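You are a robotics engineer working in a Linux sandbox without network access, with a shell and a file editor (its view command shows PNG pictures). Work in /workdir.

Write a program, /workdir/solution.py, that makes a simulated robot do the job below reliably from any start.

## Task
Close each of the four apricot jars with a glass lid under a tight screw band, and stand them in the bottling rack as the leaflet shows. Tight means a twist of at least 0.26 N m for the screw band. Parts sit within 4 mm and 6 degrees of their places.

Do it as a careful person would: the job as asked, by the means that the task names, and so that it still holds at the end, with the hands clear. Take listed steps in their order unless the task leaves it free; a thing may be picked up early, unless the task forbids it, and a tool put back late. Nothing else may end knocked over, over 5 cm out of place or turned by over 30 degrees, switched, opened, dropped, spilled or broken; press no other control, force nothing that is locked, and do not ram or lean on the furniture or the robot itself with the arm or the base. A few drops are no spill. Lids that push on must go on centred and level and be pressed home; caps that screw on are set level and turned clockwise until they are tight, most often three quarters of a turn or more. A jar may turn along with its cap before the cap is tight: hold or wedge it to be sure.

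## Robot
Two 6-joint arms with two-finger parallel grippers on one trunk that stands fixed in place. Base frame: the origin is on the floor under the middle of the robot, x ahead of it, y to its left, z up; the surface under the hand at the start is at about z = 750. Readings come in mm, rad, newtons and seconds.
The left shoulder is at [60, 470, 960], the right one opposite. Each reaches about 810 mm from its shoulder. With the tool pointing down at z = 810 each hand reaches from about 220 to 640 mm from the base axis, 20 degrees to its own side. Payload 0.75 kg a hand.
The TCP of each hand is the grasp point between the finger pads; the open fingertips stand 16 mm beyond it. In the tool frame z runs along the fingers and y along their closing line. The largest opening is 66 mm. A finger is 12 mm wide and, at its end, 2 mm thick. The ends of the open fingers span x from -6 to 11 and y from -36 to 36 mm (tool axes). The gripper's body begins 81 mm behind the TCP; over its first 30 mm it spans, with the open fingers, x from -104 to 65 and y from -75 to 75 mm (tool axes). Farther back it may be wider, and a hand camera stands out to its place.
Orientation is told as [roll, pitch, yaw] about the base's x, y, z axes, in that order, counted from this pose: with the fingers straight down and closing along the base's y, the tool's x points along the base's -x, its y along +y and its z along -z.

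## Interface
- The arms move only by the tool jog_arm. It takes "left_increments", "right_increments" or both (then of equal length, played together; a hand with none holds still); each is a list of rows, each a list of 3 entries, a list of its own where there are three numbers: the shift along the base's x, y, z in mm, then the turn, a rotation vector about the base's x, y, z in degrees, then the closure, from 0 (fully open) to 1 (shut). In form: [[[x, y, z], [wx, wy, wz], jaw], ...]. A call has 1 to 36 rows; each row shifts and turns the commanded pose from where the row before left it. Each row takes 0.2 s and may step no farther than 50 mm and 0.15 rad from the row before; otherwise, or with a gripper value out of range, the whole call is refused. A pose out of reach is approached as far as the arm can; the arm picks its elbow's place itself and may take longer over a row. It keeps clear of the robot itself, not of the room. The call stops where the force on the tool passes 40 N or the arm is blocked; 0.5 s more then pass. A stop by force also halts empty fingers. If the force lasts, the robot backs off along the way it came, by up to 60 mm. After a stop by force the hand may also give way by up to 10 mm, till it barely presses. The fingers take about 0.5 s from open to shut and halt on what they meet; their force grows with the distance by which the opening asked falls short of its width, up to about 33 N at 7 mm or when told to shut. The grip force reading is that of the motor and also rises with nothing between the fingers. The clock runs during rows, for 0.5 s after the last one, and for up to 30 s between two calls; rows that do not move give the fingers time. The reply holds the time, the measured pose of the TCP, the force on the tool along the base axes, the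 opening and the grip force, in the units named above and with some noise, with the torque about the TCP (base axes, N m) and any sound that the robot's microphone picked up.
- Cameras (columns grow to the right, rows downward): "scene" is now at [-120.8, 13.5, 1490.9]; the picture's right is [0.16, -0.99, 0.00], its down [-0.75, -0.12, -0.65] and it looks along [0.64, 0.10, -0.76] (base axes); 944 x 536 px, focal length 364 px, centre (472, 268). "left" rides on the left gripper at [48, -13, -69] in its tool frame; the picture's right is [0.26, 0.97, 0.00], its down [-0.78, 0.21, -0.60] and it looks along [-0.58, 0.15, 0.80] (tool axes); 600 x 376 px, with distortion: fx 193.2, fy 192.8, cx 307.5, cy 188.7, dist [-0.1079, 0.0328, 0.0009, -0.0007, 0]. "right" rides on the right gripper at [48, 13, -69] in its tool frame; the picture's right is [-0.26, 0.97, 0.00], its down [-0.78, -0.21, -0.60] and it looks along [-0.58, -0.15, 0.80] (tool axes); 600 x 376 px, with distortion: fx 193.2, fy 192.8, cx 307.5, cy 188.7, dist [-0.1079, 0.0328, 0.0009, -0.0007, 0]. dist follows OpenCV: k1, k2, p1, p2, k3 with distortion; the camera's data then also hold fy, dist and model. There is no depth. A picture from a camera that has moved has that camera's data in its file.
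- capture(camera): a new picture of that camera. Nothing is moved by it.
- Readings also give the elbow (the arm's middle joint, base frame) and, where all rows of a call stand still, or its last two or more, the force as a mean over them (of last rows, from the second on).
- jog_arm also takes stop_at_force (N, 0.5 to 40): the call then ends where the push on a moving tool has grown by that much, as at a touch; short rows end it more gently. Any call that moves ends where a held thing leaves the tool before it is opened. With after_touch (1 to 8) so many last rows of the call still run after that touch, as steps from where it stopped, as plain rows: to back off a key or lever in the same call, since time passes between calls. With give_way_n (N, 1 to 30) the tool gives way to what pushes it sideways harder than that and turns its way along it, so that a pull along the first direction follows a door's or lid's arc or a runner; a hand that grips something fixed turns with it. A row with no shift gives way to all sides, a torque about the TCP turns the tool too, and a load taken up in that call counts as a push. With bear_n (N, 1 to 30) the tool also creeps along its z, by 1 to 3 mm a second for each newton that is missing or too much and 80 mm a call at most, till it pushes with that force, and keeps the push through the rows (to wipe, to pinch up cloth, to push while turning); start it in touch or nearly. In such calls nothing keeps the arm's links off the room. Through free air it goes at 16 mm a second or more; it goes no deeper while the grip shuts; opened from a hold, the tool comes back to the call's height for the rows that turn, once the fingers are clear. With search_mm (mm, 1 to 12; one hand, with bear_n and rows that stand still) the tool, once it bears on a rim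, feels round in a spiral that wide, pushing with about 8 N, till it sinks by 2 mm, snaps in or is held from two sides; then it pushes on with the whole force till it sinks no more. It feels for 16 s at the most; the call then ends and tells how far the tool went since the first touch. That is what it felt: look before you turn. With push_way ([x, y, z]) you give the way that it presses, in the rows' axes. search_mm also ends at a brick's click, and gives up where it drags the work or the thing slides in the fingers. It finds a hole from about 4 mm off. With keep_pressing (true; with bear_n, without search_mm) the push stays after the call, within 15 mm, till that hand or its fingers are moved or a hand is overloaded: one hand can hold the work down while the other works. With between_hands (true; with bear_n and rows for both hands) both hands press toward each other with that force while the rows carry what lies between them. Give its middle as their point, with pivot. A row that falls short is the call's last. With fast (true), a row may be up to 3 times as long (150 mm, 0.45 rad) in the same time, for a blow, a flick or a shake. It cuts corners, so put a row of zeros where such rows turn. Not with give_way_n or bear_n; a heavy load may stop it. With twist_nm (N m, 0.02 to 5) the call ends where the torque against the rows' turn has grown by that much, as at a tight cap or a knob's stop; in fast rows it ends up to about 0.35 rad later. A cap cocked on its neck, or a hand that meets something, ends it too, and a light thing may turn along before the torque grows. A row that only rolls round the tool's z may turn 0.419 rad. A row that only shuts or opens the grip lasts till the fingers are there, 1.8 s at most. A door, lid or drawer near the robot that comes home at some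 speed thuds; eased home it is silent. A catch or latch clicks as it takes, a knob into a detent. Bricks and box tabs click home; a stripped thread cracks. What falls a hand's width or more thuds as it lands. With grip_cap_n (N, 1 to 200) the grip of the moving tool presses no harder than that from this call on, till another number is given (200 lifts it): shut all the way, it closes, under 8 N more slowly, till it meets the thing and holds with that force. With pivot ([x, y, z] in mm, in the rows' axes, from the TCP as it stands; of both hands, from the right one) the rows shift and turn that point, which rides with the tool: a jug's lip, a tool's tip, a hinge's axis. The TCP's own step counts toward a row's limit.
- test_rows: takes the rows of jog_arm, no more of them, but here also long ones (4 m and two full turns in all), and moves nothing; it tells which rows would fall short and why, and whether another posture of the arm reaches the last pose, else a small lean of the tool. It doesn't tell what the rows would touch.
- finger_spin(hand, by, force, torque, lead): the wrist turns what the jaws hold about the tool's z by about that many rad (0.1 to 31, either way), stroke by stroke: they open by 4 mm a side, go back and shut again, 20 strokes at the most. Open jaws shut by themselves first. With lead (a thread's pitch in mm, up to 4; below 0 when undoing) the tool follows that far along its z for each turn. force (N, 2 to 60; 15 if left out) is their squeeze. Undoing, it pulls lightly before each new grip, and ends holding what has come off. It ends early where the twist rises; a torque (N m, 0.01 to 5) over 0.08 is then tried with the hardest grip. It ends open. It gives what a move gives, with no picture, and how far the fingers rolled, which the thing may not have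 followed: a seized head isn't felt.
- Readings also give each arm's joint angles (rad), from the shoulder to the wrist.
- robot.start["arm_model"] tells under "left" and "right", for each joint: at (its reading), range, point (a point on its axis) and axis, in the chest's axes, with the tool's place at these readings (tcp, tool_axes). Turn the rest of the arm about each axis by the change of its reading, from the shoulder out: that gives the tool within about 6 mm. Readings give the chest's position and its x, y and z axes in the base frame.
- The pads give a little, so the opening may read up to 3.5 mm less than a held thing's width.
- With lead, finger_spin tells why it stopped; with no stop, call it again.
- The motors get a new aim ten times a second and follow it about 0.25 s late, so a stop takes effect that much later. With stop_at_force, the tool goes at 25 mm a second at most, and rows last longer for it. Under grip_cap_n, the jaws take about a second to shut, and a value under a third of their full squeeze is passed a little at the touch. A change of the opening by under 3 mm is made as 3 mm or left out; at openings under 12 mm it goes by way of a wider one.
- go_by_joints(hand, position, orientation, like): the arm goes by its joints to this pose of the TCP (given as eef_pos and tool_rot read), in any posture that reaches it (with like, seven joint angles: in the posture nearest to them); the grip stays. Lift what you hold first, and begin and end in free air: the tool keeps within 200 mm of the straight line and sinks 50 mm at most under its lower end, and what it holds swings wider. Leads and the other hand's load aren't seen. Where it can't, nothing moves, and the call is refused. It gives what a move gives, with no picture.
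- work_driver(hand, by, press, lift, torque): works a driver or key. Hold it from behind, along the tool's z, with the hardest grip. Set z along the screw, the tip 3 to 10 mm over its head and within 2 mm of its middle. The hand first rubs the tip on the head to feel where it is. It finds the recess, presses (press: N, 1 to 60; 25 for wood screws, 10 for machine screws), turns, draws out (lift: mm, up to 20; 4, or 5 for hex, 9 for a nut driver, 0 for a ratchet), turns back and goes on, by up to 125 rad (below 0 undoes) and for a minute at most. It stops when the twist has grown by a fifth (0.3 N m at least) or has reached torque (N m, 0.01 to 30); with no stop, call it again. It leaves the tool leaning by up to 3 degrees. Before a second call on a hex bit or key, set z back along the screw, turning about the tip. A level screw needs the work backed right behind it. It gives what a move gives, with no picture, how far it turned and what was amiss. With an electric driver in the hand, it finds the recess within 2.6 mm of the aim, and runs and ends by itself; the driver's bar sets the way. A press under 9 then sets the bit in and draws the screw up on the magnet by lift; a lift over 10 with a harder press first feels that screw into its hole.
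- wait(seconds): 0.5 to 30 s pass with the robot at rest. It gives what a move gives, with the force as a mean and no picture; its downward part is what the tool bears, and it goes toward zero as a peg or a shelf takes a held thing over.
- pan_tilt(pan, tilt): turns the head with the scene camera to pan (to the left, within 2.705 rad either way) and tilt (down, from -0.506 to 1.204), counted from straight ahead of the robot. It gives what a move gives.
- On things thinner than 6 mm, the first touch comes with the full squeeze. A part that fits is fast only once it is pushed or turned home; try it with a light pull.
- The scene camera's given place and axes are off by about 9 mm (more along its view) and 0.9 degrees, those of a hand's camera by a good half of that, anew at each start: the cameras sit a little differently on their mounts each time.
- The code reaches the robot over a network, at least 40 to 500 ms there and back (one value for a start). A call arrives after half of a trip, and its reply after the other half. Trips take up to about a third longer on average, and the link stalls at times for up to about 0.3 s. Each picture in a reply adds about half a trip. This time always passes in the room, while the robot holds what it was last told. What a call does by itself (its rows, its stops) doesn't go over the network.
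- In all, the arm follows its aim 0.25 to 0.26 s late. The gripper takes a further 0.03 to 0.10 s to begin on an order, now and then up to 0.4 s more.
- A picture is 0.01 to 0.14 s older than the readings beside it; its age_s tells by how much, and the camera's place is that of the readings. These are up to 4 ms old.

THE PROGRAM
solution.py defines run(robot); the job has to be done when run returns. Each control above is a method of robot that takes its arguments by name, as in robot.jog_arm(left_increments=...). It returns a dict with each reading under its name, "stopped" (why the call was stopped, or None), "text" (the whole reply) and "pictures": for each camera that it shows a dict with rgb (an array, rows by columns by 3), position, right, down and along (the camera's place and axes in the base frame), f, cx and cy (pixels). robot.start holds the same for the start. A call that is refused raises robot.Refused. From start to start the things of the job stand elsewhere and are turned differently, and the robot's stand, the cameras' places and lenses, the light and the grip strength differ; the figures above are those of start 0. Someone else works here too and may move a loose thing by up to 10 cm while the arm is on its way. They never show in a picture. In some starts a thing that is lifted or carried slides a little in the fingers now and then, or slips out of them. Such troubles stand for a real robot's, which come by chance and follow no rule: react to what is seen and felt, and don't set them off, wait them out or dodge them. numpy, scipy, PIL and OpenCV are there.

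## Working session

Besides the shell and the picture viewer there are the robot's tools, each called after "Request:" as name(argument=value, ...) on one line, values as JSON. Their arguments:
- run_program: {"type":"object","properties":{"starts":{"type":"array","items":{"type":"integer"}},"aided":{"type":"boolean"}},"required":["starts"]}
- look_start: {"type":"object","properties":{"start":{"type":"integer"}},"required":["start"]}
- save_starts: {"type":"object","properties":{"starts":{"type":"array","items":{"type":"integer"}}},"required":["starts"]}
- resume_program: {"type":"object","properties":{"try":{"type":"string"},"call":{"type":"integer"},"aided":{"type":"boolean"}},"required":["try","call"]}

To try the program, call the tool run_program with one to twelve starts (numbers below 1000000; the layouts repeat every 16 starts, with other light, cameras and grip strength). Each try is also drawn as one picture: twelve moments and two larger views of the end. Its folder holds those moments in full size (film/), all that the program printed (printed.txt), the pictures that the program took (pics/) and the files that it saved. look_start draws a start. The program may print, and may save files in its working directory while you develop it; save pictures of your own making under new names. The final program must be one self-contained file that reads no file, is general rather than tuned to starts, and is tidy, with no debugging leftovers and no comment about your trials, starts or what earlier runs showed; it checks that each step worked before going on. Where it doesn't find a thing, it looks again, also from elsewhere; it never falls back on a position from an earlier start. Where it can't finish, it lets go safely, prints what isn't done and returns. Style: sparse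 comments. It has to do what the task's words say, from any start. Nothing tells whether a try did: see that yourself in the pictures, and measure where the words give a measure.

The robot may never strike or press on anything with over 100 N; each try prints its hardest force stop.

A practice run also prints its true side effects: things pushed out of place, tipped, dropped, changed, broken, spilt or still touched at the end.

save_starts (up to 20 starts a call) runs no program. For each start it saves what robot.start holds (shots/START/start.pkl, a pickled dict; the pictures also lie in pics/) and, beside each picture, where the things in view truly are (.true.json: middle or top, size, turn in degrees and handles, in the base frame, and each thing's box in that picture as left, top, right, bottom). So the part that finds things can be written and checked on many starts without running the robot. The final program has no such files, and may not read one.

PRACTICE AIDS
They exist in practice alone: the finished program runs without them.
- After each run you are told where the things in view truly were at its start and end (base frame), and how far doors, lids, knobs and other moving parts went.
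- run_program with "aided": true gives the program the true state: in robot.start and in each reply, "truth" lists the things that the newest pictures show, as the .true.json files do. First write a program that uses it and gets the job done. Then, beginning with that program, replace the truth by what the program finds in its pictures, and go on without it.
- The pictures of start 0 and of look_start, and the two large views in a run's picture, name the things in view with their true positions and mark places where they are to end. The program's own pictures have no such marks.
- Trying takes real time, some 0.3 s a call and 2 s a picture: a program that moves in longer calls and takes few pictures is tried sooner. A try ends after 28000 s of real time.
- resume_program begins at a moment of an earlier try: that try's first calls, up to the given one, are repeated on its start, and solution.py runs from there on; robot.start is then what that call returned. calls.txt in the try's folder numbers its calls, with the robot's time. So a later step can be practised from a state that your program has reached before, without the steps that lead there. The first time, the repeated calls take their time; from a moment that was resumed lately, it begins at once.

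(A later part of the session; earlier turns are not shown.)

```bash
cd /workdir; sed -n 1,290p src/job.py
```

```text
class Trouble(Exception):
    """A step did not work out."""


def require(condition, trouble):
    if not condition:
        raise Trouble(trouble)


STOPPED = "the arm was stopped"
STAGES = [OPEN, LIDDED, BANDED, CLOSED]
TIGHT = 0.38
STROKE = np.radians(84)


class Job:
    def __init__(self, robot):
        self.robot = robot
        self.arms = left, right = Arm(robot, "left"), Arm(robot, "right")
        left.partner, right.partner = right, left
        self.room = self.eye = self.jar = self.askew = None
        self.racked = set()
        self.doubt = False
        self.strength = 10.5

    def travel(self, arm, p, R):
        for _ in range(4):
            plan = plan_travel(self.room, arm, p, R)
            require(plan, "no clear way for the %s arm" % arm.side)
            rise, route, fall = plan
            top = arm.p + rise * UP
            require(not rise or arm.move(top, rest=1), STOPPED)
            if arm.p[2] > top[2] - 8:
                break
        else:
            raise Trouble("the %s arm could not rise" % arm.side)
        for goal in route:
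            require(arm.swing(goal), STOPPED)
        require(not fall or arm.move(p, R), STOPPED)

    def park(self, arm):
        p = arm.chain.shoulder + [250, 120 * arm.sign, 40]
        if np.linalg.norm(arm.p - p) < 40:
            return
        if self.room:
            self.travel(arm, p, arm.facing(p))
        else:
            require(arm.swing(arm.posture(p, arm.facing(p))), STOPPED)

    def scene_view(self):
        time.sleep(0.25)
        view = View(self.robot.capture(camera="scene")["pictures"]["scene"])
        if self.eye:
            view.p, view.R = self.eye
            view.balance(board_colour(view, self.room.board))
        return view

    def find_fixtures(self):
        for pan, tilt in ((0, 0.85), (0.25, 0.75), (-0.25, 0.75), (0, 0.95)):
            self.robot.pan_tilt(pan=pan, tilt=tilt)
            view = self.scene_view()
            board, board_share = find_board(view)
            rack, rack_share = find_rack(view, board)
            if min(board_share, rack_share) > 0.45:
                self.room, self.eye = Room(board, rack), (view.p, view.R)
                self.room.span = table_span(view, board)
                return
        raise Trouble("the board and the rack were not found")

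    def calibration_views(self, arm):
        """Pictures of the board and the rack from varied postures of one arm."""
        board, rack, side = self.room.board, self.room.rack.p, arm.sign
        corner, far, near = (board.p + board.R @ [x, y * side, 0] for x, y in ((-110, 300), (100, 300), (-150, 60)))
        views = []
        for target, tilt, spin, z in ((corner, 0, 0, 925), (far, 20, 0, 915), (corner, 15, -70, 930), (rack, 25, -70, 930),
                                      (near, 0, -130, 925), (rack, 0, 0, 1010), (rack, 30, 0, 915), (rack, 25, 70, 930),
                                      (near, 0, 135, 920), (rack, 48, 20, 915), (rack, 65, 0, 915)):
            R = arm.facing(target, tilt, spin * side)
            ray, eye = R @ [-0.28, 0.07 * side, 0.96], R @ arm.mount[0]
            p = target - eye + ray * max((z - target[2] + eye[2]) / ray[2], -330) * [1, 1, 0]
            p[2] = z
            inward = unit((arm.chain.shoulder - p) * [1, 1, 0])
            p = next((p + s * inward for s in range(0, 400, 20) if arm.posture(p + s * inward, R) is not None), None)
            if p is not None and self.room.clearance(arm, p, R) > 20 and plan_travel(self.room, arm, p, R):
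                self.travel(arm, p, R)
                views.append(arm.look())
        self.park(arm)
        return views

    def prepare(self):
        self.room = self.eye = None
        for arm in self.arms:
            self.park(arm)
        self.find_fixtures()
        self.survey()
        fixtures = [self.room.board, self.room.rack]
        views = [view for arm in self.arms for view in self.calibration_views(arm)]
        require(np.median(calibrate(self.arms, views, fixtures)) > 0.4, "the arms could not be calibrated")
        for arm in self.arms:
            arm.read(arm.reply)
        view = self.scene_view()
        sight(view, fixtures, 12, 1, (12, 8, 6, 4, 3, 2.5), 10)
        self.eye = view.p, view.R

    def in_rack(self):
        return [Part(CLOSED, self.room.cup(i)) for i in self.racked]

    def check_rack(self, view):
        """Follows the rack if someone has moved it."""
        mask, rack = view.clear.copy(), self.room.rack
        for jar in self.in_rack():
            jar.hide(view)
        share = settle(view, Fixture(rack_shape, rack.p, rack.R), 2, 1, (3, 2.5))
        if share < 0.35:
            view.clear = mask.copy()
            found, better = find_rack(view, self.room.board)
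            if better > share + 0.1 and np.linalg.norm(found.p - rack.p) > 6:
                self.room.rack = found
        view.clear = mask

    def survey(self):
        """Finds everything anew, with both arms out of the way."""
        for arm in self.arms:
            self.park(arm)
        room, view = self.room, self.scene_view()
        grid = plan_grid([room.board.p[0] - 40, room.board.p[1]], 320, 640, 4, BOARD)
        keep_to_table(view, room.board, room.span)
        room.cloth = find_cloth(view, grid)
        self.check_rack(view)
        room.parts = self.in_rack()
        for jar in room.parts:
            jar.hide(view)
        if self.jar:
            here = best_fit(view, [self.jar], 6)
            if here.score < 0.6 or np.linalg.norm(here.p - self.jar.p) > 10:
                found = find_parts(view, self.jar.kind, room.board, grid, 1, 0.8) if self.jar.kind.cover else []
                self.jar, self.doubt = found[0] if found else self.jar, True
        for part in filter(None, (self.jar, self.askew)):
            room.parts.append(part)
            part.hide(view)
        stage = STAGES.index(self.jar.kind) if self.jar else -1
        missing = {kind: 4 - len(self.racked) - (stage >= used) for kind, used in ((OPEN, 0), (BAND, 2), (LID, 1))}
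        for least_score in (1.0, 0.6):
            for kind in missing:
                found = find_parts(view, kind, room.board, grid, missing[kind], least_score)
                missing[kind] -= len(found)
                room.parts += found

    def search(self, kind):
        """Goes over the table with the hands' cameras. Gives each part of a kind that is new."""
        room = self.room
        for arm in self.arms:
            for x, y, spin in ((330, 100, 0), (500, 150, 0), (450, 400, -50), (400, 450, 30), (260, 200, -70)):
                p = np.array([x, y * arm.sign, 950.0])
                R = arm.facing(p, 10, spin * arm.sign)
                if not plan_travel(room, arm, p, R):
                    continue
                self.travel(arm, p, R)
                view = arm.look()
                keep_to_table(view, room.board, room.span)
                for part in room.parts:
                    part.hide(view)
                for part in find_parts(view, kind, room.board, plan_grid(p, 260, 260, 4, BOARD), 2, 0.9):
                    if part.p[0] < room.board.p[0] + 260:
                        yield part
            self.park(arm)

    def choose(self, kind, place, spare):
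        """The next part of a kind to fetch, or None. Where the head sees none, the hands look for one."""
        if not any(part.kind is kind and part not in spare for part in self.room.parts):
            self.room.parts += itertools.islice(self.search(kind), 1)
        return most_urgent(self.room, self.arms, kind, place, spare)

    def inspect(self, arm, part):
        """Looks at a resting part with a hand's camera and corrects its pose. Gives how far it was off, in mm."""
        view = arm.look()
        if arm.held:
            self.measure_hold(arm, view).hide(view)
        found = best_fit(view, [part], 7)
        if found.score < 1.2:
            grid = plan_grid(part.p, 111, 111, 3, self.room.level_at(part.p))
            mask = view.clear.copy()
            for neighbour in self.room.parts:
                if neighbour is not part and neighbour.kind.tone == part.kind.tone:
                    neighbour.hide(view)
            found = max([found] + find_parts(view, part.kind, self.room.board, grid, 1, 0.6), key=lambda guess: guess.score)
            view.clear = mask
        found = best_fit(view, [found], 2)
        require(found.score > 0.7, "the %s is not where it was" % part.kind.name)
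        change = np.linalg.norm(found.p - part.p) + 30 * np.linalg.norm(found.axis - part.axis)
        part.p, part.axis, part.score = found.p, found.axis, found.score
        return change

    def check_hold(self, arm):
        require(arm.width > arm.held.kind.widths[0], "the %s slipped out" % arm.held.kind.name)

    def measure_hold(self, arm, view):
        """Finds how the held part sits in the fingers, where it may slide and pivot. Gives it in the base frame."""
        self.check_hold(arm)
        part = arm.held.carried_to(arm.p, arm.R)
        pads = min((arm.point([0, 0, 8]) - part.p) @ part.axis, part.kind.top - 3)

        def fit(guess, slide, degrees, blur, doubt):
            about_pads = np.kron(np.eye(2), arm.R.T) @ carried(pads * guess.axis)
            play = np.array([slide, 0.5, slide, 0.3, np.radians(degrees) * LEVER, 0.3])
            found = guess.fitted(view, about_pads.T @ np.diag(play ** -2) @ about_pads, blur)
            found.score -= doubt
            return found

        guesses = [fit(part, 0.25, 0.1, 2, 0), fit(part, 3, 0.1, 6, 0.06)]
        guesses += [fit(Part(part.kind, part.p - slide * part.axis, part.axis), 4, 3, 6, 0.2) for slide in (12, 24) if part.kind in STAGES]
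        guesses += [fit(part.pivoted(pads, arm.R[:, 1], angle), 2, 6, 4, 0.12) for angle in np.radians(np.arange(-30, 31, 10))]
        found = max(guesses, key=lambda guess: guess.score)
        if found.score > 0.7:
            arm.held, part = in_frame(found, arm.p, arm.R), found
        return part

    def approach(self, part, place, spare):
        """Brings a hand just over a part, looking twice. Gives the grasp."""
        kind = part.kind
        for _ in range(4):
            grasp = plan_grasp(self.room, self.arms, part, place, spare)
            require(grasp, "the %s is out of reach" % kind.name)
            arm, planned = grasp.arm, Part(kind, part.p, part.axis)
            self.park(arm.partner)
            if abs(arm.width - kind.opening) > 2:
                arm.grip(kind.opening)
            self.travel(arm, grasp.p + (grasp.depth + 42) * grasp.way, grasp.R)
            if self.inspect(arm, part) > 9:
                continue
            swivel = turn(cross(planned.axis, part.axis))
            offset, R = swivel @ (grasp.p - planned.p), swivel @ grasp.R
            require(arm.close_in(part.p + offset, R, grasp.way, [grasp.depth + 14]), STOPPED)
            if self.inspect(arm, part) < 5:
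                grasp.p, grasp.R = part.p + offset, R
                return grasp
            arm.move(arm.p + 30 * grasp.way)
        raise Trouble("the %s keeps moving" % kind.name)

    def pick(self, part, place, spare=()):
        """Takes a part so that it can be stood at a place. Gives the arm that holds it."""
        kind, grasp = part.kind, self.approach(part, place, spare)
        arm = grasp.arm
        require(arm.close_in(grasp.p, grasp.R, grasp.way, np.linspace(grasp.depth + 4, 0, 3 + (grasp.depth > 30))), STOPPED)
        require(np.linalg.norm(arm.p - grasp.p) < 6, "the fingers did not get round the %s" % kind.name)
        for _ in range(3):
            if arm.grip(0) < kind.widths[1] or kind is not LID:
                break
            arm.grip(kind.opening)
            arm.move(arm.p + 2.5 * part.axis, rest=2)
        require(kind.widths[0] < arm.width < kind.widths[1], "the fingers missed the %s" % kind.name)
        arm.held = in_frame(part, arm.p, arm.R)
        arm.held.p[1] = 0
        self.room.parts.remove(part)
        self.lift(arm, part)
        self.measure_hold(arm, arm.look())
        return arm

    def lift(self, arm, part):
        """The shoulder can't raise a jar at full stretch, so that is drawn nearer on its way up."""
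        start, shift = arm.p, 0
        needed = 48 * (abs(arm.chain.weight(arm.q)[1]) - self.strength) * (part.kind in STAGES)
        inward = unit((arm.chain.shoulder - part.p) * [1, 1, 0])
        for share, angle in [(s, a) for s in (0.4, 0.6, 0.8, 1) for a in np.radians([55, -55, 40, -40, 20, -20, 0])]:
            way = turn(UP * angle) @ inward * share * needed / np.cos(angle)
            if needed > 0 and self.room.thing_gap(part.p - 30 * UP + np.outer([0.5, 0.75, 1], way), 29, ()).min() > 8:
                shift = way
        require(arm.move(start + shift + 35 * UP, step=12 if needed > 0 else 20, rest=1), STOPPED)
        if arm.p[2] < start[2] + 12:
            self.strength -= 0.4
            raise Trouble("the %s could not be lifted" % part.kind.name)

    def carry(self, arm, place, spare=()):
        """Brings the held part near a place, to where the hand's camera sees past it onto that place."""
        kind = arm.held.kind
        placing = plan_placing(self.room, arm, arm.held, place, spare)
        require(placing, "the %s can't be set down there" % kind.name)
        views = [(placing.p + height * UP, placing.R) for height in (56, 46)]
        if kind in (LID, BAND):
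            lean = np.arccos(-placing.R[2, 2])
            axes = [placing.R @ turn([0, -max(np.radians(tilt) - lean, 0), 0]) for tilt in (20, 30, 10, 40)]
            views = [(place - R @ [38, 0, 68], R) for R in axes]
        for p, R in views:
            if plan_travel(self.room, arm, p, R):
                return self.travel(arm, p, R)
        raise Trouble("no clear way for the %s" % kind.name)

    def lower(self, arm, place, stages):
```

```bash
cd /workdir; sed -n 291,600p src/job.py
```

```text
        """Brings the held part upright and in line at these heights over a place. Gives how far it is off at the last."""
        R = axes_along(arm.R @ arm.held.axis).T @ arm.R
        require(arm.close_in(place, R, UP, stages, arm.held.p), STOPPED)
        self.check_hold(arm)
        return arm.point(arm.held.p) - place - stages[-1] * UP

    def seat(self, arm, place, stages, play, rim):
        """Lowers the held part into a seat; where it lands on the rim, tries round about. Gives whether it went in."""
        heights = []
        ring = [place] + [place + play * turn(UP * angle)[0] for angle in np.radians([0, 180, 60, 240, 120, 300])]
        for spot in ring:
            heights.append(self.lower(arm, spot, stages[-2:] if heights else stages)[2])
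            if heights[-1] < max(rim, heights[0] - 4):
                return True
            arm.lag[2] = 0
        return self.lower(arm, ring[np.argmin(heights)], stages[-2:])[2] < rim + 1.5

    def let_go(self, arm):
        part, arm.held = arm.held, None
        depth = part.kind.top + (part.p - [0, 0, 16]) @ part.axis if part else 40
        arm.grip(min(66, part.kind.opening + 6) if part else 66)
        way = ways_out(arm.R[None])[0]
        any(arm.move(arm.p + (depth + clear) * way, step=20) for clear in (32, 10))

    def stand(self, arm, place):
        """Stands the held part on a level place."""
        self.carry(arm, place)
        self.measure_hold(arm, arm.look())
        miss = self.lower(arm, place, (20, 6, -2))
        require(miss[2] < 12, "the %s did not come down" % arm.held.kind.name)

    def shift(self, parts, near):
        """Moves one of some parts to a free place near a point."""
        for part in parts:
            for _, place in free_places(self.room, part.kind, near(part), [])[:30:3]:
                if plan_grasp(self.room, self.arms, part, place, []):
                    arm = self.pick(part, place)
                    self.stand(arm, place)
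                    return self.let_go(arm)
        raise Trouble("a part is out of reach")

    def bring_nearer(self, kind):
        parts = [part for part in self.room.parts if part.kind is kind and part is not self.jar]
        require(parts, "no %s was found" % kind.name)
        self.shift(parts, lambda part: [340, 120 * np.sign(part.p[1])])

    def make_room(self):
        parts = [part for part in self.room.parts if part.kind is not CLOSED and np.linalg.norm(part.p - STATION) < 200]
        require(parts, "there is no free place to work")
        parts.sort(key=lambda part: np.linalg.norm(part.p - STATION))
        self.shift(parts, lambda part: [340, 320 * np.sign(part.p[1])])

    def fetch_jar(self):
        station = choose_station(self.room, self.arms, [self.jar])
        if station is None:
            return self.make_room()
        jar = self.jar or self.choose(OPEN, station, [])
        if not jar:
            return self.bring_nearer(OPEN)
        arm = self.pick(jar, station)
        self.jar = Part(jar.kind, station)
        self.stand(arm, station)
        self.let_go(arm)
        self.room.parts.append(self.jar)
        self.inspect(arm, self.jar)

    def put_on(self, kind):
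        """Sets a lid or a band on the jar, or sets it on anew if it lies askew."""
        jar = self.jar
        part = self.askew or self.choose(kind, jar.p + 46 * UP, [jar])
        if not part:
            return self.bring_nearer(kind)
        arm = self.pick(part, jar.p + 46 * UP, [jar])
        self.askew = None
        for _ in range(3):
            self.carry(arm, jar.p + 46 * UP, [jar])
            if self.inspect(arm, jar) < 15:
                break
        stages, rim = ((36, 20, 10, -1), 5.5) if kind is LID else ((38, 24, 15, -1), 7)
        require(self.seat(arm, jar.p + 46 * UP, stages, 2.2, rim), "the %s does not go on" % kind.name)
        self.let_go(arm)
        require(self.check_cover(arm, kind), "the %s did not stay on" % kind.name)

    def find_cover(self, arm, kind, height):
        view, cover = arm.look(), Part(kind, self.jar.p + height * UP)
        return max((cover.fitted(view, freedom(5, 3, 6), blur) for blur in (3, 8)), key=lambda guess: guess.score)

    def check_cover(self, arm, kind):
        """Gives whether a lid or a band is on the jar, and notes whether it sits right."""
        cover = self.find_cover(arm, kind, 46)
        if cover.score < 0.8:
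            return False
        offset = cover.p - self.jar.p
        seated = np.hypot(*offset[:2]) < 3.5 and offset[2] < 52 and cover.tilt < 8
        self.askew = None if seated else cover
        self.jar.kind = STAGES[(kind is BAND) + int(seated)]
        return True

    def review(self):
        """Looks closely at the jar in work, to tell where it is and how far it has got."""
        jar, self.doubt, self.askew = self.jar, False, None
        views = [(arm, arm.facing(jar.p, tilt)) for tilt in (0, 20, 40, 60) for arm in self.arms]
        for arm, R in views:
            p = jar.p + 50 * UP - R @ [0, 0, 60]
            if plan_travel(self.room, arm, p, R):
                self.travel(arm, p, R)
                break
        else:
            return
        for jar.kind in (CLOSED if jar.kind is CLOSED else BANDED, LIDDED, OPEN):
            with contextlib.suppress(Trouble):
                self.inspect(arm, jar)
                if jar.kind in (OPEN, CLOSED) or jar.tilt > 5 or self.check_cover(arm, jar.kind.cover):
                    return
        self.jar = None

    def centre_on_band(self, arm):
        band = self.find_cover(arm, BAND, 44)
        require(band.score > 0.45 and np.linalg.norm(band.p - self.jar.cover().p) < 15, "the jar is not where it was")
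        self.jar.p = np.r_[band.p[:2], self.jar.p[2]]

    def hold_jar(self, hold):
        jar, holder, offset = self.jar, hold.arm, hold.p - self.jar.p
        holder.grip(66)
        self.travel(holder, hold.p + 60 * hold.way + 10 * UP, hold.R)
        self.centre_on_band(holder)
        require(holder.close_in(jar.p + offset, hold.R, hold.way, (44, 24, 8, 0)), STOPPED)
        require(holder.grip(0) > 52, "the fingers missed the jar")

    def is_tight(self, arm):
        """Tries the band with a steady twist, read both from the wrist's torque and from how far the wrist lags."""
        for degrees in (3, 4.5, 6):
            arm.roll(arm.q[5] - arm.sign * np.radians(degrees), rest=3)
            if min(arm.reply[arm.side + "_wrist_torque"][2], 9 * abs(arm.aim[5] - arm.q[5])) > TIGHT:
                return True
        return False

    def screw(self, arm, toward_holder):
        """Turns the band till it is tight, in strokes that keep the hand's wide sides away from the other hand."""
        R = np.array([toward_holder, cross(toward_holder, UP), -UP]).T
        arm.grip(66)
        self.travel(arm, self.jar.p + 100 * UP, R)
        self.centre_on_band(arm)
        p = self.jar.p + 55 * UP
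        require(arm.close_in(p, R, UP, (22, 10, 0)), STOPPED)
        middle = arm.q[5]
        for _ in range(12):
            require(arm.roll(middle + arm.sign * STROKE / 2), STOPPED)
            if np.linalg.norm(arm.p - p) > 2:
                require(arm.close_in(p, turn(cross(arm.R[:, 2], -UP)) @ arm.R, UP, [0]), STOPPED)
            require(52 < arm.grip(0) < 59, "the fingers missed the band")
            if not arm.roll(middle - arm.sign * STROKE / 2, twist_nm=0.4) and self.is_tight(arm):
                return
            arm.grip(66)
        raise Trouble("the band does not get tight")

    def tighten(self):
        jar = self.jar
        hold = plan_screwing(self.room, self.arms, jar.p, [jar])
        holder, turner = hold.arm, hold.arm.partner
        try:
            self.hold_jar(hold)
            self.screw(turner, unit(hold.way * [1, 1, 0]))
        finally:
            turner.grip(66)
            turner.move(turner.p + 48 * UP, step=20)
            holder.grip(66)
            holder.move(holder.p + 55 * hold.way, step=20)
        band = self.find_cover(turner, BAND, 40)
        require(band.score > 0.8 and band.tilt < 8, "the band is not on straight")
        jar.kind, jar.p = CLOSED, np.r_[band.p[:2], jar.p[2]]
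        self.park(turner)

    def rack_jar(self):
        room, jar = self.room, self.jar
        cup = min(set(range(4)) - self.racked)
        arm = self.pick(jar, room.cup(cup))
        self.carry(arm, room.cup(cup))
        view = arm.look()
        self.measure_hold(arm, view).hide(view)
        for other in self.in_rack():
            other.hide(view)
        rack = Fixture(rack_shape, room.rack.p, room.rack.R)
        require(settle(view, rack, 3, 1, (8, 6, 4, 3, 2.5)) > 0.2, "the rack is not where it was")
        room.rack = rack
        require(self.seat(arm, room.cup(cup), (48, 40, 34, 16), 3.5, 7), "the jar did not go into its cup")
        self.lower(arm, room.cup(cup), [-1])
        jar.p = room.cup(cup)
        self.let_go(arm)
        room.parts.append(jar)
        band = self.find_cover(arm, BAND, 40)
        require(band.score > 0.7 and np.linalg.norm(band.p - jar.cover().p) < 9, "the jar does not stand in its cup")
        self.racked.add(cup)
        self.jar = None

    def step(self):
        self.survey()
        if self.jar and self.doubt:
            self.review()
            self.survey()
        jar, self.doubt = self.jar, False
        if self.askew:
            self.put_on(self.askew.kind)
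        elif jar and jar.kind is CLOSED and jar.tilt < 5:
            self.rack_jar()
        elif not jar or jar.tilt > 5 or not plan_screwing(self.room, self.arms, jar.p, [jar]):
            self.fetch_jar()
        elif jar.kind is BANDED:
            self.tighten()
        else:
            self.put_on(LID if jar.kind is OPEN else BAND)

    def put_down(self, arm):
        """Stands the held part on a free place, or failing that lowers it where it is."""
        kind = arm.held.kind
        try:
            part = self.measure_hold(arm, arm.look())
            if part.p[2] - kind.half > self.room.level_at(part.p) + 8:
                arm.move(arm.p + 25 * UP, step=12)
                place = choose_rest(self.room, arm, arm.held)
                require(place is not None, "there is no free place")
                self.stand(arm, place)
        except Trouble:
            if arm.width > kind.widths[0]:
                arm.move([*arm.p[:2], BOARD + 16], stop_at_force=12)
        if self.jar and kind is self.jar.kind:
            self.jar = Part(kind, arm.point(arm.held.p))
            self.jar.p[2] = self.room.level_at(self.jar.p) + kind.half

    def hands_off(self):
        """Lets go of everything safely and clears the table."""
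        self.arms[0].order(self.robot.wait, seconds=0.5)
        for arm in sorted(self.arms, key=lambda arm: -arm.p[2]):
            if arm.held:
                self.put_down(arm)
            if arm.held or arm.p[2] < 900:
                self.let_go(arm)
        for arm in self.arms:
            for _ in range(3):
                try:
                    self.park(arm)
                    break
                except Trouble:
                    inward = unit((arm.chain.shoulder - arm.p) * [1, 1, 0])
                    any(arm.move(arm.p + 40 * UP + back * inward) for back in (10, 40))

    def work(self):
        ready, troubles, in_a_row = False, [], 0
        while len(self.racked) < 4 and len(troubles) < 24 and in_a_row < 6:
            try:
                if not ready:
                    self.prepare()
                    ready = True
                self.room.whim = 0.25 * in_a_row
                self.step()
                in_a_row = 0
            except (Trouble, self.robot.Refused) as trouble:
                troubles.append(trouble)
                in_a_row, self.doubt = in_a_row + 1, True
                self.hands_off()
        self.hands_off()
        if len(self.racked) < 4:
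            print("Not done: %d of the 4 jars are not closed and in the rack, because %s." % (4 - len(self.racked), troubles[-1]))


def run(robot):
    Job(robot).work()
```

```bash
cd /workdir; cp -r src old/src_e; grep -an "!!\|reply\|NO LINE\|review" runs/048_start49/log.txt | grep -av "torque grew" | cut -c1-200 | head -20; ls runs/048_start49
```

```text
43: 268 #180   NO LINE left [316.5   7.2 842.9] [317.5   5.3 846.3] [ 61.3  42.8  66.6   0.1  70.7 171.5]
45: 268 #180 !! TROUBLE in screw the arm was stopped
46: 269 #181   NO LINE left [316.5   7.5 842.9] [316.5   7.5 890.9] [ 61.3  42.8  66.6  -0.   70.8 171.7]
48: 275 #185   NO LINE left [316.5   6.9 844.5] [316.3   6.6 916.5] [ 61.3  42.7  66.4  -0.   71.  171.6]
49: 275 #185   NO LINE left [316.5   6.9 844.5] [316.4   6.7 894.5] [ 61.3  42.7  66.4  -0.   71.  171.6]
50: 279 #187 !! TROUBLE in travel no clear way for the left arm
51: 279 #187   NO LINE left [316.6   6.4 845.1] [311.7  15.1 885.1] [ 61.3  42.8  66.2  -0.   71.1 171.6]
52: 279 #187   NO LINE left [316.6   6.4 845.1] [297.2  41.4 885.1] [ 61.3  42.8  66.2  -0.   71.1 171.6]
53: 279 #187 !! TROUBLE in travel no clear way for the left arm
54: 279 #187   NO LINE left [316.6   6.4 845.1] [311.7  15.1 885.1] [ 61.3  42.8  66.2  -0.   71.1 171.6]
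55: 279 #187   NO LINE left [316.6   6.4 845.1] [297.2  41.4 885.1] [ 61.3  42.8  66.2  -0.   71.1 171.6]
56: 279 #187 !! TROUBLE in travel no clear way for the left arm
57: 279 #187   NO LINE left [316.6   6.4 845.1] [311.7  15.1 885.1] [ 61.3  42.8  66.2  -0.   71.1 171.6]
58: 279 #187   NO LINE left [316.6   6.4 845.1] [297.2  41.4 885.1] [ 61.3  42.8  66.2  -0.   71.1 171.6]
59: 286 #190 !! TROUBLE in travel no clear way for the left arm
61: 289 #192   NO LINE left [316.6   5.9 846.8] [316.3   5.6 918.8] [ 61.4  42.7  66.   -0.1  71.4 171.7]
62: 289 #192   NO LINE left [316.6   5.9 846.8] [316.4   5.7 896.8] [ 61.4  42.7  66.   -0.1  71.4 171.7]
63: 289 #192 !! TROUBLE in travel no clear way for the left arm
64: 289 #192   NO LINE left [316.6   5.9 846.8] [311.7  14.6 886.8] [ 61.4  42.7  66.   -0.1  71.4 171.7]
65: 289 #192   NO LINE left [316.6   5.9 846.8] [297.2  40.9 886.8] [ 61.4  42.7  66.   -0.1  71.4 171.7]
calls.txt
film
film.png
fits.pkl
log.txt
moves.pkl
pics
printed.txt
solution.py
states.txt
```

```bash
cd /workdir; grep -a survey runs/048_start48/log.txt | cut -c1-260 | head -30
```

```text
   7 #7 survey j(417,-212)1.2 j(476,311)1.3 j(405,114)1.2 j(638,-51)1.0 b(668,-197,T22)1.5 b(650,-322)1.7 b(365,281)1.6 b(566,279)1.5 l(380,-303)1.7 l(424,192)1.7 l(483,-303)1.7 l(504,145)1.6  racked []
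  88 #79 survey j(436,-218)1.2 j(492,304)1.3 j(422,108)1.2 j(656,-56)1.0 b(687,-203,T22)1.5 b(670,-328)1.7 b(381,274)1.6 b(582,272)1.5 l(400,-310)1.7 l(503,-310)1.7 l(440,185)1.6 l(521,139)1.6  racked []
 137 #105 survey j(319,6)1.3 j(436,-218)1.2 j(492,304)1.3 j(422,108)1.2 b(687,-203,T23)1.5 b(670,-328)1.7 b(381,274)1.6 b(582,272)1.5 l(400,-310)1.7 l(503,-310)1.7 l(440,185)1.6 l(521,139)1.6  racked []
 174 #132 survey J(318,5)1.3 j(436,-218)1.2 j(492,304)1.3 j(422,108)1.2 b(687,-203,T22)1.5 b(670,-328)1.7 b(381,274)1.6 b(582,272)1.5 l(400,-310)1.7 l(440,185)1.6 l(521,139)1.6  racked []
 208 #157 survey J(317,4)1.4 j(436,-218)1.2 j(492,304)1.3 j(422,107)1.2 b(687,-203,T22)1.5 b(670,-328)1.7 b(582,272)1.5 l(400,-310)1.7 l(440,185)1.6 l(521,139)1.6  racked []
 321 #220 survey J(317,6)1.4 j(436,-219)1.2 j(492,304)1.3 j(422,107)1.2 b(687,-203,T22)1.5 b(670,-328)1.7 b(582,272)1.5 l(400,-310)1.7 l(440,185)1.6 l(521,139)1.6  racked []
 357 #247 survey J(553,-101)0.0 j(436,-218)1.2 j(492,304)1.3 j(422,107)1.2 b(687,-203,T23)1.5 b(670,-328)1.7 b(582,272)1.5 l(400,-310)1.7 l(440,185)1.6 l(521,139)1.6  racked ['0.88/0.75']
 394 #274 survey J(553,-101)0.0 j(321,-2)1.0 j(436,-218)1.2 j(422,108)1.2 b(687,-203,T23)1.5 b(670,-328)1.7 b(582,272)1.5 l(400,-310)1.7 l(440,185)1.6 l(521,139)1.6  racked ['0.88/0.75']
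 429 #300 survey J(553,-101)0.0 J(322,0)1.2 j(436,-219)1.1 j(422,107)1.2 b(687,-203,T23)1.5 b(670,-328)1.7 b(582,272)1.5 l(440,185)1.6 l(521,139)1.6  racked ['0.88/0.75']
 462 #325 survey J(553,-101)0.0 J(320,-1)1.4 j(436,-219)1.1 j(422,108)1.2 b(687,-203,T23)1.5 b(670,-328)1.7 l(440,185)1.6 l(521,139)1.6  racked ['0.88/0.76']
 571 #386 survey J(553,-101)0.0 J(318,0)1.4 j(436,-219)1.1 j(422,108)1.2 b(687,-203,T23)1.5 b(670,-328)1.7 l(440,185)1.6 l(521,139)1.6  racked ['0.88/0.76']
 606 #413 survey J(553,-102)0.0 J(553,-12)0.0 j(436,-219)1.1 j(422,107)1.2 b(687,-203,T23)1.5 b(670,-328)1.7 l(440,185)1.6 l(521,139)1.6  racked ['0.81/0.75', '0.94/0.79']
 643 #439 survey J(553,-102)0.0 J(553,-12)0.0 j(317,1)1.3 j(422,108)1.2 b(687,-203,T22)1.5 b(670,-328)1.7 l(440,185)1.6 l(521,139)1.6  racked ['0.82/0.75', '0.94/0.79']
 680 #466 survey J(553,-102)0.0 J(553,-12)0.0 J(317,0)1.0 j(421,107)1.2 b(687,-203,T23)1.5 b(670,-328)1.7 l(440,185)1.6  racked ['0.81/0.75', '0.94/0.79']
 715 #492 survey J(553,-102)0.0 J(553,-12)0.0 J(318,1)1.4 j(421,107)1.2 b(687,-203,T23)1.5 l(440,185)1.6  racked ['0.81/0.75', '0.93/0.79']
 828 #557 survey J(553,-102)0.0 J(553,-12)0.0 J(313,0)1.4 j(420,107)1.2 b(687,-203,T22)1.5 l(440,185)1.6  racked ['0.81/0.75', '0.92/0.79']
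 862 #583 survey J(554,-100)0.0 J(553,-10)0.0 J(464,-101)0.0 j(421,107)1.1 b(687,-203,T22)1.5 l(440,185)1.6  racked ['0.62/0.71', '0.83/0.74', '0.94/0.77']
 897 #608 survey J(554,-100)0.0 J(553,-10)0.0 J(464,-101)0.0 j(320,-1)0.9 b(687,-203,T23)1.5 l(440,185)1.6  racked ['0.62/0.70', '0.85/0.75', '0.95/0.77']
 930 #634 survey J(554,-100)0.0 J(553,-10)0.0 J(464,-101)0.0 J(320,-1)0.9 b(687,-203,T22)1.5  racked ['0.62/0.71', '0.84/0.75', '0.94/0.78']
 975 #671 survey J(554,-100)0.0 J(553,-10)0.0 J(464,-101)0.0 J(322,0)1.4  racked ['0.62/0.70', '0.86/0.74', '0.94/0.78']
1101 #745 survey J(554,-100)0.0 J(553,-10)0.0 J(464,-101)0.0 J(320,-1)1.4  racked ['0.63/0.71', '0.84/0.75', '0.96/0.78']
```

```bash
cd /workdir; sed -n 28,50p runs/048_start49/log.txt | cut -c1-220; echo ...; grep -av "NO LINE" runs/048_start49/log.txt | sed -n 42,140p | cut -c1-200 | uniq -f2 | head -70
```

```text
 204 #140   inspect l screw band [631.1 323.2 771. ] T0 s1.57 band err [ 1.3 -1.7  0. ] T0 y-90 change 2.6
 207 #142   inspect l screw band [632.2 323.7 771. ] T0 s1.63 band err [ 2.3 -1.3  0. ] T0 y-90 change 1.1
 212 #145   closed in l miss [0.3 0.5 0.5] lag [ 0.3  0.7 -0.4] lean 8
 214 #146   grip l 54.9 [631.1 324.1 783.7]
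 215 #148   hold l w54.9 [2.  0.  9.2] [-8.  -0.1] screw band [630.9 324.2 808.2] T0 s1.53 band err [ 1.  -1.8  2.2] T0 y-90
 221 #152   hold l w54.9 [2.  0.1 9.2] [-8.  -0.1] screw band [328.9  -6.1 904.3] T12 s1.48 band err [-1.  -0.3  0.3] T12 y-138
 221 #152   inspect l jar with a lid [319.    4.7 792. ] T0 s1.37 jar err [-1.8 -0.4  0. ] T0 y-123 change 1.6
 229 #156   lowered l -1 miss [ 0.4 -0.   1.6] lag [-0.2 -1.  -2.6] lean 8
 233 #159   cover l off [ 0.3 -0.3 45.4] screw band [319.3   4.4 837.5] T1 s1.68 band err [-0.5  0.3 -0.5] T0 y-138 | jar err [-0.8  0.6  0. ] T0 y-123
 237 #162 survey J(319,4)1.4 j(436,-190)1.3 j(614,146)1.2 j(432,150)1.3 b(527,324)1.3 b(622,-376)1.5 b(717,-329)1.4 l(573,235)1.5 l(604,-186)1.5 l(531,397)1.3  racked []
 246 #167   cover r off [ 0.8 -1.5 49.7] screw band [319.9   3.3 841.7] T12 s1.08 band err [ 0.  -0.8  3.7] T0 y-138 | jar err [-0.8  0.6  0. ] T0 y-123
 254 #171   closed in r miss [-0.6  0.5  0.7] lag [0.9 0.6 1.8] lean 77
 255 #172   grip r 57.3 [318.7  -0.9 804.9]
 260 #176   cover l off [-2.3  3.  45.3] screw band [317.6   6.2 837.3] T0 s1.56 band err [-1.3  2.2 -0.7] T0 y-138 | jar err [ 1.  -0.8  0. ] T0 y-123
 266 #179   closed in l miss [-0.8  0.6 -1.1] lag [-0.1 -0.9 -0.8] lean 0
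 268 #180   NO LINE left [316.5   7.2 842.9] [317.5   5.3 846.3] [ 61.3  42.8  66.6   0.1  70.7 171.5]
 268 #180   closed in l miss [-1.1  0.9 -4.1] lag [-0.1 -0.9 -0.8] lean 0
 268 #180 !! TROUBLE in screw the arm was stopped
 269 #181   NO LINE left [316.5   7.5 842.9] [316.5   7.5 890.9] [ 61.3  42.8  66.6  -0.   70.8 171.7]
 273 #183 hands off
 275 #185   NO LINE left [316.5   6.9 844.5] [316.3   6.6 916.5] [ 61.3  42.7  66.4  -0.   71.  171.6]
 275 #185   NO LINE left [316.5   6.9 844.5] [316.4   6.7 894.5] [ 61.3  42.7  66.4  -0.   71.  171.6]
 279 #187 !! TROUBLE in travel no clear way for the left arm
...
 266 #179   closed in l miss [-0.8  0.6 -1.1] lag [-0.1 -0.9 -0.8] lean 0
 268 #180   closed in l miss [-1.1  0.9 -4.1] lag [-0.1 -0.9 -0.8] lean 0
 268 #180 !! TROUBLE in screw the arm was stopped
 273 #183 hands off
 279 #187 !! TROUBLE in travel no clear way for the left arm
 286 #190 hands off
 289 #192 !! TROUBLE in travel no clear way for the left arm
 289 #192 hands off
 292 #194 !! TROUBLE in travel no clear way for the left arm
 292 #194 hands off
 304 #202 survey J(317,6)1.4<BAD e170 T90> j(436,-191)1.3 j(614,146)1.2 j(432,150)1.3 b(527,324)1.4 b(622,-376)1.5 b(717,-330)1.4 l(604,-186)1.5 l(573,235)1.5 l(531,397)1.3 DOUBT racked []
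 304 #202 review
 309 #205 !! TROUBLE in inspect the jar with a loose band is not where it was
 309 #206 !! TROUBLE in inspect the jar with a lid is not where it was
 309 #207 !! TROUBLE in inspect the open jar is not where it was
 309 #207 reviewed None
 315 #210 survey j(436,-191)1.3 j(613,146)1.2 j(432,150)1.3 b(527,324)1.3 b(622,-376)1.5 b(718,-329)1.4 l(573,235)1.5 l(604,-186)1.5 l(532,397)1.3 j(245,150)0.7<BAD e19 T90>  racked []
 315 #210 pick open jar [432.2 150.8 804. ] T0 s1.27 jar err [-1.2 -3.3 -0. ] T0 y62
 324 #213   inspect l open jar [432.5 153.4 804. ] T0 s0.86 jar err [-1.  -0.7 -0. ] T0 y62 change 2.6
 327 #215   inspect l open jar [432.6 153.6 804. ] T0 s0.81 jar err [-0.9 -0.5 -0. ] T0 y62 change 0.3
 335 #219   closed in l miss [0.5 0.6 0.6] lag [-0.7 -0.5 -1.5] lean 0
 336 #220   grip l 57.3 [432.8 154.1 819.2]
 338 #222   hold l w57.3 [-0.7  0.2 14.8] [-0.1  0.1] open jar [432.2 153.5 836.9] T0 s0.80 jar err [-0.2 -0.7 -0.1] T0 y62
 341 #225   hold l w57.3 [-0.7  0.3 14.6] [-0.1  0.1] open jar [319.8  20.2 848. ] T0 s0.79 jar err [-0.9  0.1 -1. ] T0 y54
 347 #228   lowered l -2 miss [0.5 0.2 1.7] lag [-0.3 -0.8 -1.1] lean 0
 350 #231   inspect l open jar [320.   20.4 792. ] T0 s0.92 jar err [-0.7  0.3 -0. ] T0 y53 change 0.4
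 355 #234 survey j(319,20)0.9 j(436,-191)1.3 j(614,146)1.2 b(527,323)1.3 b(623,-376)1.5 b(717,-330)1.4 l(604,-186)1.5 l(573,235)1.5 l(531,396)1.3 j(245,150)0.7<BAD e19 T90>  racked []
 355 #234 pick glass lid [573.1 235.2 772. ] T0 s1.50 lid err [-2.6 -2.3 -0. ] T0 y167
 363 #238   inspect l glass lid [575.9 236.  772. ] T0 s1.69 lid err [ 0.2 -1.4  0. ] T0 y167 change 2.9
 366 #240   inspect l glass lid [575.8 236.1 772. ] T0 s1.61 lid err [ 0.1 -1.3  0. ] T0 y167 change 0.1
 370 #243   closed in l miss [0.  0.4 0.6] lag [-0.5 -1.2 -0.6] lean 0
 372 #244   grip l 32.1 [575.5 236.  791.9]
 374 #246   hold l w32.1 [-0.6  0.2 19.7] [-0.3 -0. ] glass lid [576.2 236.  807.7] T0 s1.54 lid err [ 0.5 -1.4  0.7] T0 y167
 379 #250   hold l w32.1 [-0.6  0.2 19.7] [-0.3 -0. ] glass lid [329.7   3.4 895. ] T19 s1.46 lid err [-1.2 -0.7 -1. ] T20 y125
 379 #250   inspect l open jar [319.8  20.1 792. ] T0 s0.93 jar err [-0.9  0.   0. ] T0 y53 change 0.3
 387 #254   lowered l -1 miss [ 0.3 -0.4  0.3] lag [-0.1 -0.1 -0.8] lean 0
 390 #257   cover l off [-0.7 -0.4 44.1] glass lid [319.2  19.7 836.1] T1 s1.76 lid err [-1.5  0.6 -1.9] T0 y125 | jar err [-0.9  0.   0. ] T0 y53
 394 #260 survey J(319,20)0.9 j(436,-191)1.3 j(614,146)1.2 b(527,324)1.4 b(622,-376)1.5 b(717,-330)1.4 l(604,-186)1.5 l(532,396)1.3 j(245,150)0.7<BAD e19 T90>  racked []
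 394 #260 pick screw band [ 622.5 -376.6  771. ] T0 s1.51 band err [ 1.2 -2.4 -0. ] T0 y-144
 403 #264   inspect r screw band [ 621.2 -374.3  771. ] T0 s1.71 band err [-0.1 -0.1 -0. ] T0 y-144 change 2.7
 405 #266   inspect r screw band [ 621.5 -374.2  771. ] T0 s1.71 band err [ 0.2 -0.  -0. ] T0 y-144 change 0.3
 410 #269   closed in r miss [-0.8 -0.2 -1.2] lag [ 1.2  0.7 -0.4] lean 0
 412 #270   grip r 55.8 [ 620.8 -374.7  781.6]
 414 #272   hold r w55.8 [-1.  -0.2  9. ] [2.3 0.1] screw band [ 622.  -373.6  809.6] T2 s1.29 band err [-0.3 -0.5  0.6] T1 y-145
 418 #275   hold r w55.8 [-1.1 -0.1  8.9] [2.3 0.1] screw band [327.8  40.4 906.2] T18 s1.45 band err [-0.7  0.2  0.2] T17 y-118
 418 #275   inspect r jar with a lid [319.5  19.2 792. ] T0 s1.35 jar err [-1.2 -0.9 -0. ] T0 y53 change 1.0
 425 #279   lowered r -1 miss [0.9 0.1 1.4] lag [-1.3  0.  -1.5] lean 2
 429 #282   cover r off [-0.6  0.9 45.3] screw band [318.9  20.1 837.3] T1 s1.69 band err [-0.8  0.  -0.7] T0 y-120 | jar err [-0.2 -0.9 -0. ] T0 y53
 433 #285 survey J(319,19)1.4 j(436,-191)1.3 j(614,146)1.2 b(527,324)1.4 b(717,-330)1.4 l(604,-186)1.5 l(531,396)1.3 j(245,150)0.7<BAD e19 T90>  racked []
 443 #290   cover r off [-0.2 -0.6 49.9] screw band [319.3  18.6 841.9] T10 s1.06 band err [-0.4 -1.4  3.9] T0 y-120 | jar err [-0.2 -0.9 -0. ] T0 y53
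 450 #294   closed in r miss [-1.1  0.9  0.4] lag [ 1.  -0.5  0.3] lean 77
 452 #295   grip r 57.3 [317.6  14.8 804.6]
 457 #299   cover l off [-2.7  3.  45.5] screw band [316.6  21.7 837.5] T1 s1.57 band err [-1.1  1.6 -0.5] T0 y-120 | jar err [ 1.6 -1.4 -0. ] T0 y53
 463 #302   closed in l miss [-0.6  0.8 -0.3] lag [-0.9 -0.2 -1.1] lean 0
 464 #303   closed in l miss [-2.2  1.2 -3.2] lag [-0.9 -0.2 -1.1] lean 0
 464 #303 !! TROUBLE in screw the arm was stopped
 469 #306 hands off
 489 #319 survey J(316,21)1.4 j(436,-191)1.3 j(614,146)1.2 b(527,324)1.3 b(717,-330)1.4 l(604,-186)1.5 l(531,397)1.3 j(245,150)0.7<BAD e19 T90> DOUBT racked []
 489 #319 review
 495 #322   inspect l jar with a loose band [316.6  21.2 792. ] T0 s1.40 jar err [-1.1  0.2 -0. ] T0 y52 change 0.5
 495 #323   cover l off [ 0.4 -0.5 44.5] screw band [317.   20.7 836.5] T2 s1.62 band err [-0.6 -0.3 -1.5] T0 y-121 | jar err [-1.1  0.2 -0. ] T0 y52
 495 #323 reviewed jar with a loose band [316.6  21.2 792. ] T0 s1.40 jar err [-1.1  0.2 -0. ] T0 y52
 500 #326 survey J(316,21)1.4 j(436,-190)1.3 j(614,146)1.2 b(527,324)1.4 b(718,-330)1.4 l(604,-186)1.5 l(531,397)1.3 j(245,150)0.7<BAD e19 T90>  racked []
 509 #331   cover r off [ 2.1  1.7 49.1] screw band [318.7  22.9 841.1] T3 s0.93 band err [1.  1.9 3.1] T0 y-121 | jar err [-1.1  0.2 -0. ] T0 y52
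 517 #335   closed in r miss [-0.1  0.1 -0.2] lag [0.3 0.4 0.2] lean 77
 519 #336   grip r 57.0 [317.7  18.4 803.8]
 524 #340   cover l off [-2.5 -0.2 45.3] screw band [316.3  22.7 837.3] T1 s1.58 band err [-0.4  1.7 -0.7] T0 y-121 | jar err [ 2.   1.9 -0. ] T0 y52
 529 #343   closed in l miss [-0.6  0.6  0.4] lag [-1.  -1.2 -1.2] lean 0
 533 #345   grip l 55.8 [315.6  23.1 846.9]
 535 #346   roll -77.9 to 93 lag -0.7 [316.8  23.4 847.1] Tz 0.07 band err [ 0.6  0.7 -6. ] T0 y162 jar err [-0.4  1.7 -1. ] T0 y53
```

```bash
cd /workdir; n=$(grep -an "!!" runs/048_start52/log.txt | head -1 | cut -d: -f1); sed -n "1,12p" runs/048_start52/log.txt | cut -c1-250; echo ...; sed -n "$((n-8)),$((n+45))p" runs/048_start52/log.txt | cut -c1-210
```

```text
   7 #7 survey j(532,-333)1.0<BAD e13 T73> j(446,260)1.3 j(473,507)1.4 j(687,-157)1.1 b(615,420)1.6 b(593,266)1.6 b(469,-267)1.7 b(417,-148)1.7 l(434,368)1.7 l(600,-113)1.6 l(665,-251)1.6 l(596,503)1.5  racked []
  85 #78 prepared [array([-2.5, -0.7, -0.8, 11.4, -2.9,  3.9,  4. , -6.1,  4.5,  0.1, -1.7,  0.6]), array([-4.9, -1.1,  1.2,  4.7,  3.5, -1.8, -8. , -0.1,  3.8, -2.1,  0.8, -0.4])] [ 3.6 -4.8  0. ]
  85 #79 survey j(466,255)1.3 j(495,503)1.4 j(704,-163)1.1 b(636,415)1.7 b(613,261)1.6 b(486,-272)1.7 b(434,-153)1.7 l(455,363)1.7 l(618,-119)1.6 l(681,-257)1.5 l(618,498)1.5 j(548,-338)1.0<BAD e12 T73>  racked []
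  85 #79 pick open jar [466.9 255.3 804. ] T0 s1.25 jar err [-2.9 -1.6 -0. ] T0 y89
 100 #82   inspect l open jar [469.2 256.6 804. ] T0 s0.88 jar err [-0.6 -0.2 -0. ] T0 y89 change 2.7
 102 #84   inspect l open jar [469.3 256.9 804. ] T0 s0.96 jar err [-0.5  0.  -0. ] T0 y89 change 0.2
 109 #88   closed in l miss [-0.5  0.2 -0.9] lag [ 0.1 -0.9  0.4] lean 0
 111 #89   grip l 57.0 [468.8 256.9 817.9]
 112 #91   hold l w57.0 [-2.7  0.4 14.3] [ 1.1 -0. ] open jar [472.7 257.  838.3] T1 s0.82 jar err [ 1.9 -0.9 -0.7] T0 y89
 117 #95   hold l w56.5 [-2.6  0.4 14.6] [ 1.1 -0. ] open jar [320.1   1.3 847.1] T0 s0.95 jar err [ 2.1 -2.6 -0.9] T1 y59
 121 #98   lowered l -2 miss [0.1 0.1 0.9] lag [ 0.  -0.7 -0.1] lean 1
 125 #101   inspect l open jar [318.1   3.3 792. ] T0 s0.91 jar err [ 0.   0.4 -0. ] T0 y59 change 3.8
...
 367 #268   inspect l open jar [321.3  -1.3 792. ] T0 s0.86 jar err [ 0.2 -0.2 -0. ] T0 y102 change 1.8
 370 #271 survey J(604,40)0.0 j(321,-1)0.9 j(704,-163)1.1 j(547,-338)1.0<BAD e13 T73> b(636,415)1.6 b(613,260)1.6 b(486,-272)1.7 l(617,-119)1.6 l(681,-257)1.5 l(618,498)1.5  racked ['1.01/0.69']
 370 #271 pick glass lid [618.3 498.7 760. ] T0 s1.48 lid err [-3.1 -1.2 -0. ] T0 y-30
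 377 #275   inspect l glass lid [620.4 500.2 760. ] T0 s1.65 lid err [-1.1  0.4  0. ] T0 y-30 change 2.6
 379 #277   inspect l glass lid [620.2 500.4 760. ] T0 s1.55 lid err [-1.2  0.5  0. ] T0 y-30 change 0.3
 383 #280   closed in l miss [0.2 0.3 1. ] lag [ 0.2 -0.7 -0.8] lean 0
 384 #281   grip l 32.1 [620.6 500.7 780.7]
 386 #282    reply jog_arm stopped in row 5 (left hand): the held thing left the tool; the commanded pose is now the  []
 386 #282 !! TROUBLE in lift the arm was stopped
 386 #282 hands off
 387 #284 !! TROUBLE in measure_hold the glass lid slipped out
 393 #289 survey J(604,40)0.0 j(321,-1)0.9 j(703,-163)1.1 b(636,415)1.7 b(613,261)1.6 b(486,-272)1.7 l(618,-119)1.6 l(619,503)1.5 l(681,-257)1.5 j(547,-338)1.0<BAD e13 T73> DOUBT racked ['0.98/0.69']
 393 #289 review
 398 #292   inspect l jar with a loose band [302.9   8.7 781.2] T114 s1.02 jar err [-18.2   9.9 -10.8] T0 y102 change 73.8
 398 #292 reviewed jar with a loose band [302.9   8.7 781.2] T114 s1.02 jar err [-18.2   9.9 -10.8] T0 y102
 402 #295 survey J(604,40)0.0 J(330,-2)0.9 j(704,-163)1.1 b(636,415)1.6 b(613,260)1.6 l(618,-119)1.6 l(681,-257)1.5 j(548,-338)1.0<BAD e13 T73> DOUBT racked ['0.99/0.69']
 409 #299   cover l off [ 0.  0. 44.] screw band [331.   -2.1 836. ] T0 s0.00 band err [-273.4  -43.1  -12. ] T0 y51 | jar err [ 9.9 -1.  -0. ] T0 y102
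 409 #299 !! TROUBLE in hold_jar the jar is not where it was
 415 #303 hands off
 425 #311 survey J(604,40)0.0 J(330,-2)0.9 j(704,-163)1.1 b(636,415)1.7 b(613,261)1.6 l(618,-119)1.6 l(618,503)1.5 j(547,-338)1.0<BAD e13 T73> DOUBT racked ['1.00/0.68']
 425 #311 review
 429 #314   inspect l jar with a loose band [299.7   5.5 778.6] T113 s0.90 jar err [-21.3   6.6 -13.4] T0 y102 change 84.9
 429 #314 reviewed jar with a loose band [299.7   5.5 778.6] T113 s0.90 jar err [-21.3   6.6 -13.4] T0 y102
 433 #317 survey J(604,40)0.0 J(299,5,T112)0.9<BAD e26 T0> j(547,-338)1.0<BAD e13 T73> j(704,-163)1.1 b(636,415)1.7 b(613,261)1.6 l(617,-119)1.6 l(618,503)1.5 DOUBT racked ['1.00/0.69']
 433 #317 pick jar with a loose band [299.7   5.5 778.6] T113 s0.90 jar err [-21.3   6.6 -13.4] T0 y102
 438 #320 !! TROUBLE in inspect the jar with a loose band is not where it was
 438 #320 hands off
 446 #326 survey J(604,40)0.0 J(331,-1)0.9<BAD e10 T0> j(704,-163)1.1 b(636,415)1.6 b(613,260)1.6 l(618,-119)1.6 l(618,503)1.4 j(547,-338)1.0<BAD e13 T73> DOUBT racked ['1.01/0.69']
 446 #326 review
 450 #329   inspect l jar with a loose band [299.8   5.4 778.7] T113 s0.91 jar err [-21.2   6.6 -13.3] T0 y102 change 85.1
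 450 #329 reviewed jar with a loose band [299.8   5.4 778.7] T113 s0.91 jar err [-21.2   6.6 -13.3] T0 y102
 454 #332 survey J(604,40)0.0 J(330,-1)0.8 j(703,-163)1.1 b(636,415)1.6 b(613,260)1.6 l(618,-119)1.6 l(619,503)1.5 j(548,-338)1.0<BAD e12 T73> DOUBT racked ['0.99/0.69']
 463 #337   cover l off [ 0.  0. 44.] screw band [330.2  -1.9 836. ] T0 s0.00 band err [-274.2  -42.8  -12. ] T0 y51 | jar err [ 9.1 -0.7  0. ] T0 y102
 463 #337 !! TROUBLE in hold_jar the jar is not where it was
 469 #341 hands off
 479 #349 survey J(604,40)0.0 J(330,-1)0.8 j(704,-163)1.1 b(636,415)1.6 b(613,260)1.6 l(618,-119)1.6 l(618,503)1.5 j(547,-338)1.0<BAD e13 T73> DOUBT racked ['1.00/0.68']
 479 #349 review
 483 #352   inspect l jar with a loose band [301.1   9.4 778.5] T112 s0.96 jar err [-20.   10.5 -13.5] T0 y102 change 83.6
 483 #352 reviewed jar with a loose band [301.1   9.4 778.5] T112 s0.96 jar err [-20.   10.5 -13.5] T0 y102
 487 #355 survey J(604,40)0.0 J(301,9,T111)1.0<BAD e26 T0> j(704,-163)1.1 b(636,415)1.6 b(613,261)1.6 l(618,-119)1.6 l(681,-256)1.5 j(548,-338)1.0<BAD e12 T73> DOUBT racked ['0.99/0.69']
 487 #355 pick jar with a loose band [301.1   9.4 778.5] T112 s0.96 jar err [-20.   10.5 -13.5] T0 y102
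 493 #358 !! TROUBLE in inspect the jar with a loose band is not where it was
 493 #358 hands off
 500 #364 survey J(604,40)0.0 J(331,-1)0.9<BAD e10 T0> j(704,-163)1.1 b(636,415)1.6 b(613,260)1.6 l(618,-119)1.6 l(619,503)1.5 j(569,-342,T77)1.0<BAD e14 T73> DOUBT racked ['0.99/0.68']
 500 #364 review
 505 #367   inspect l jar with a loose band [335.3  22.7 777.5] T115 s0.78 jar err [ 14.3  23.8 -14.5] T0 y102 change 79.2
 505 #367 reviewed jar with a loose band [335.3  22.7 777.5] T115 s0.78 jar err [ 14.3  23.8 -14.5] T0 y102
 509 #370 survey J(604,40)0.0 J(331,-2)0.8<BAD e10 T0> j(703,-163)1.1 b(636,415)1.7 b(613,260)1.6 l(618,-119)1.6 l(618,503)1.5 j(548,-338)1.0<BAD e12 T73> DOUBT racked ['1.00/0.69']
 518 #375   cover r off [ 0.  0. 44.] screw band [331.1  -2.1 836. ] T0 s-0.00 band err [-273.2  -43.   -12. ] T0 y51 | jar err [10.1 -1.   0. ] T0 y102
 518 #375 !! TROUBLE in hold_jar the jar is not where it was
 523 #379 hands off
 533 #386 hands off
 534 #387 end
```

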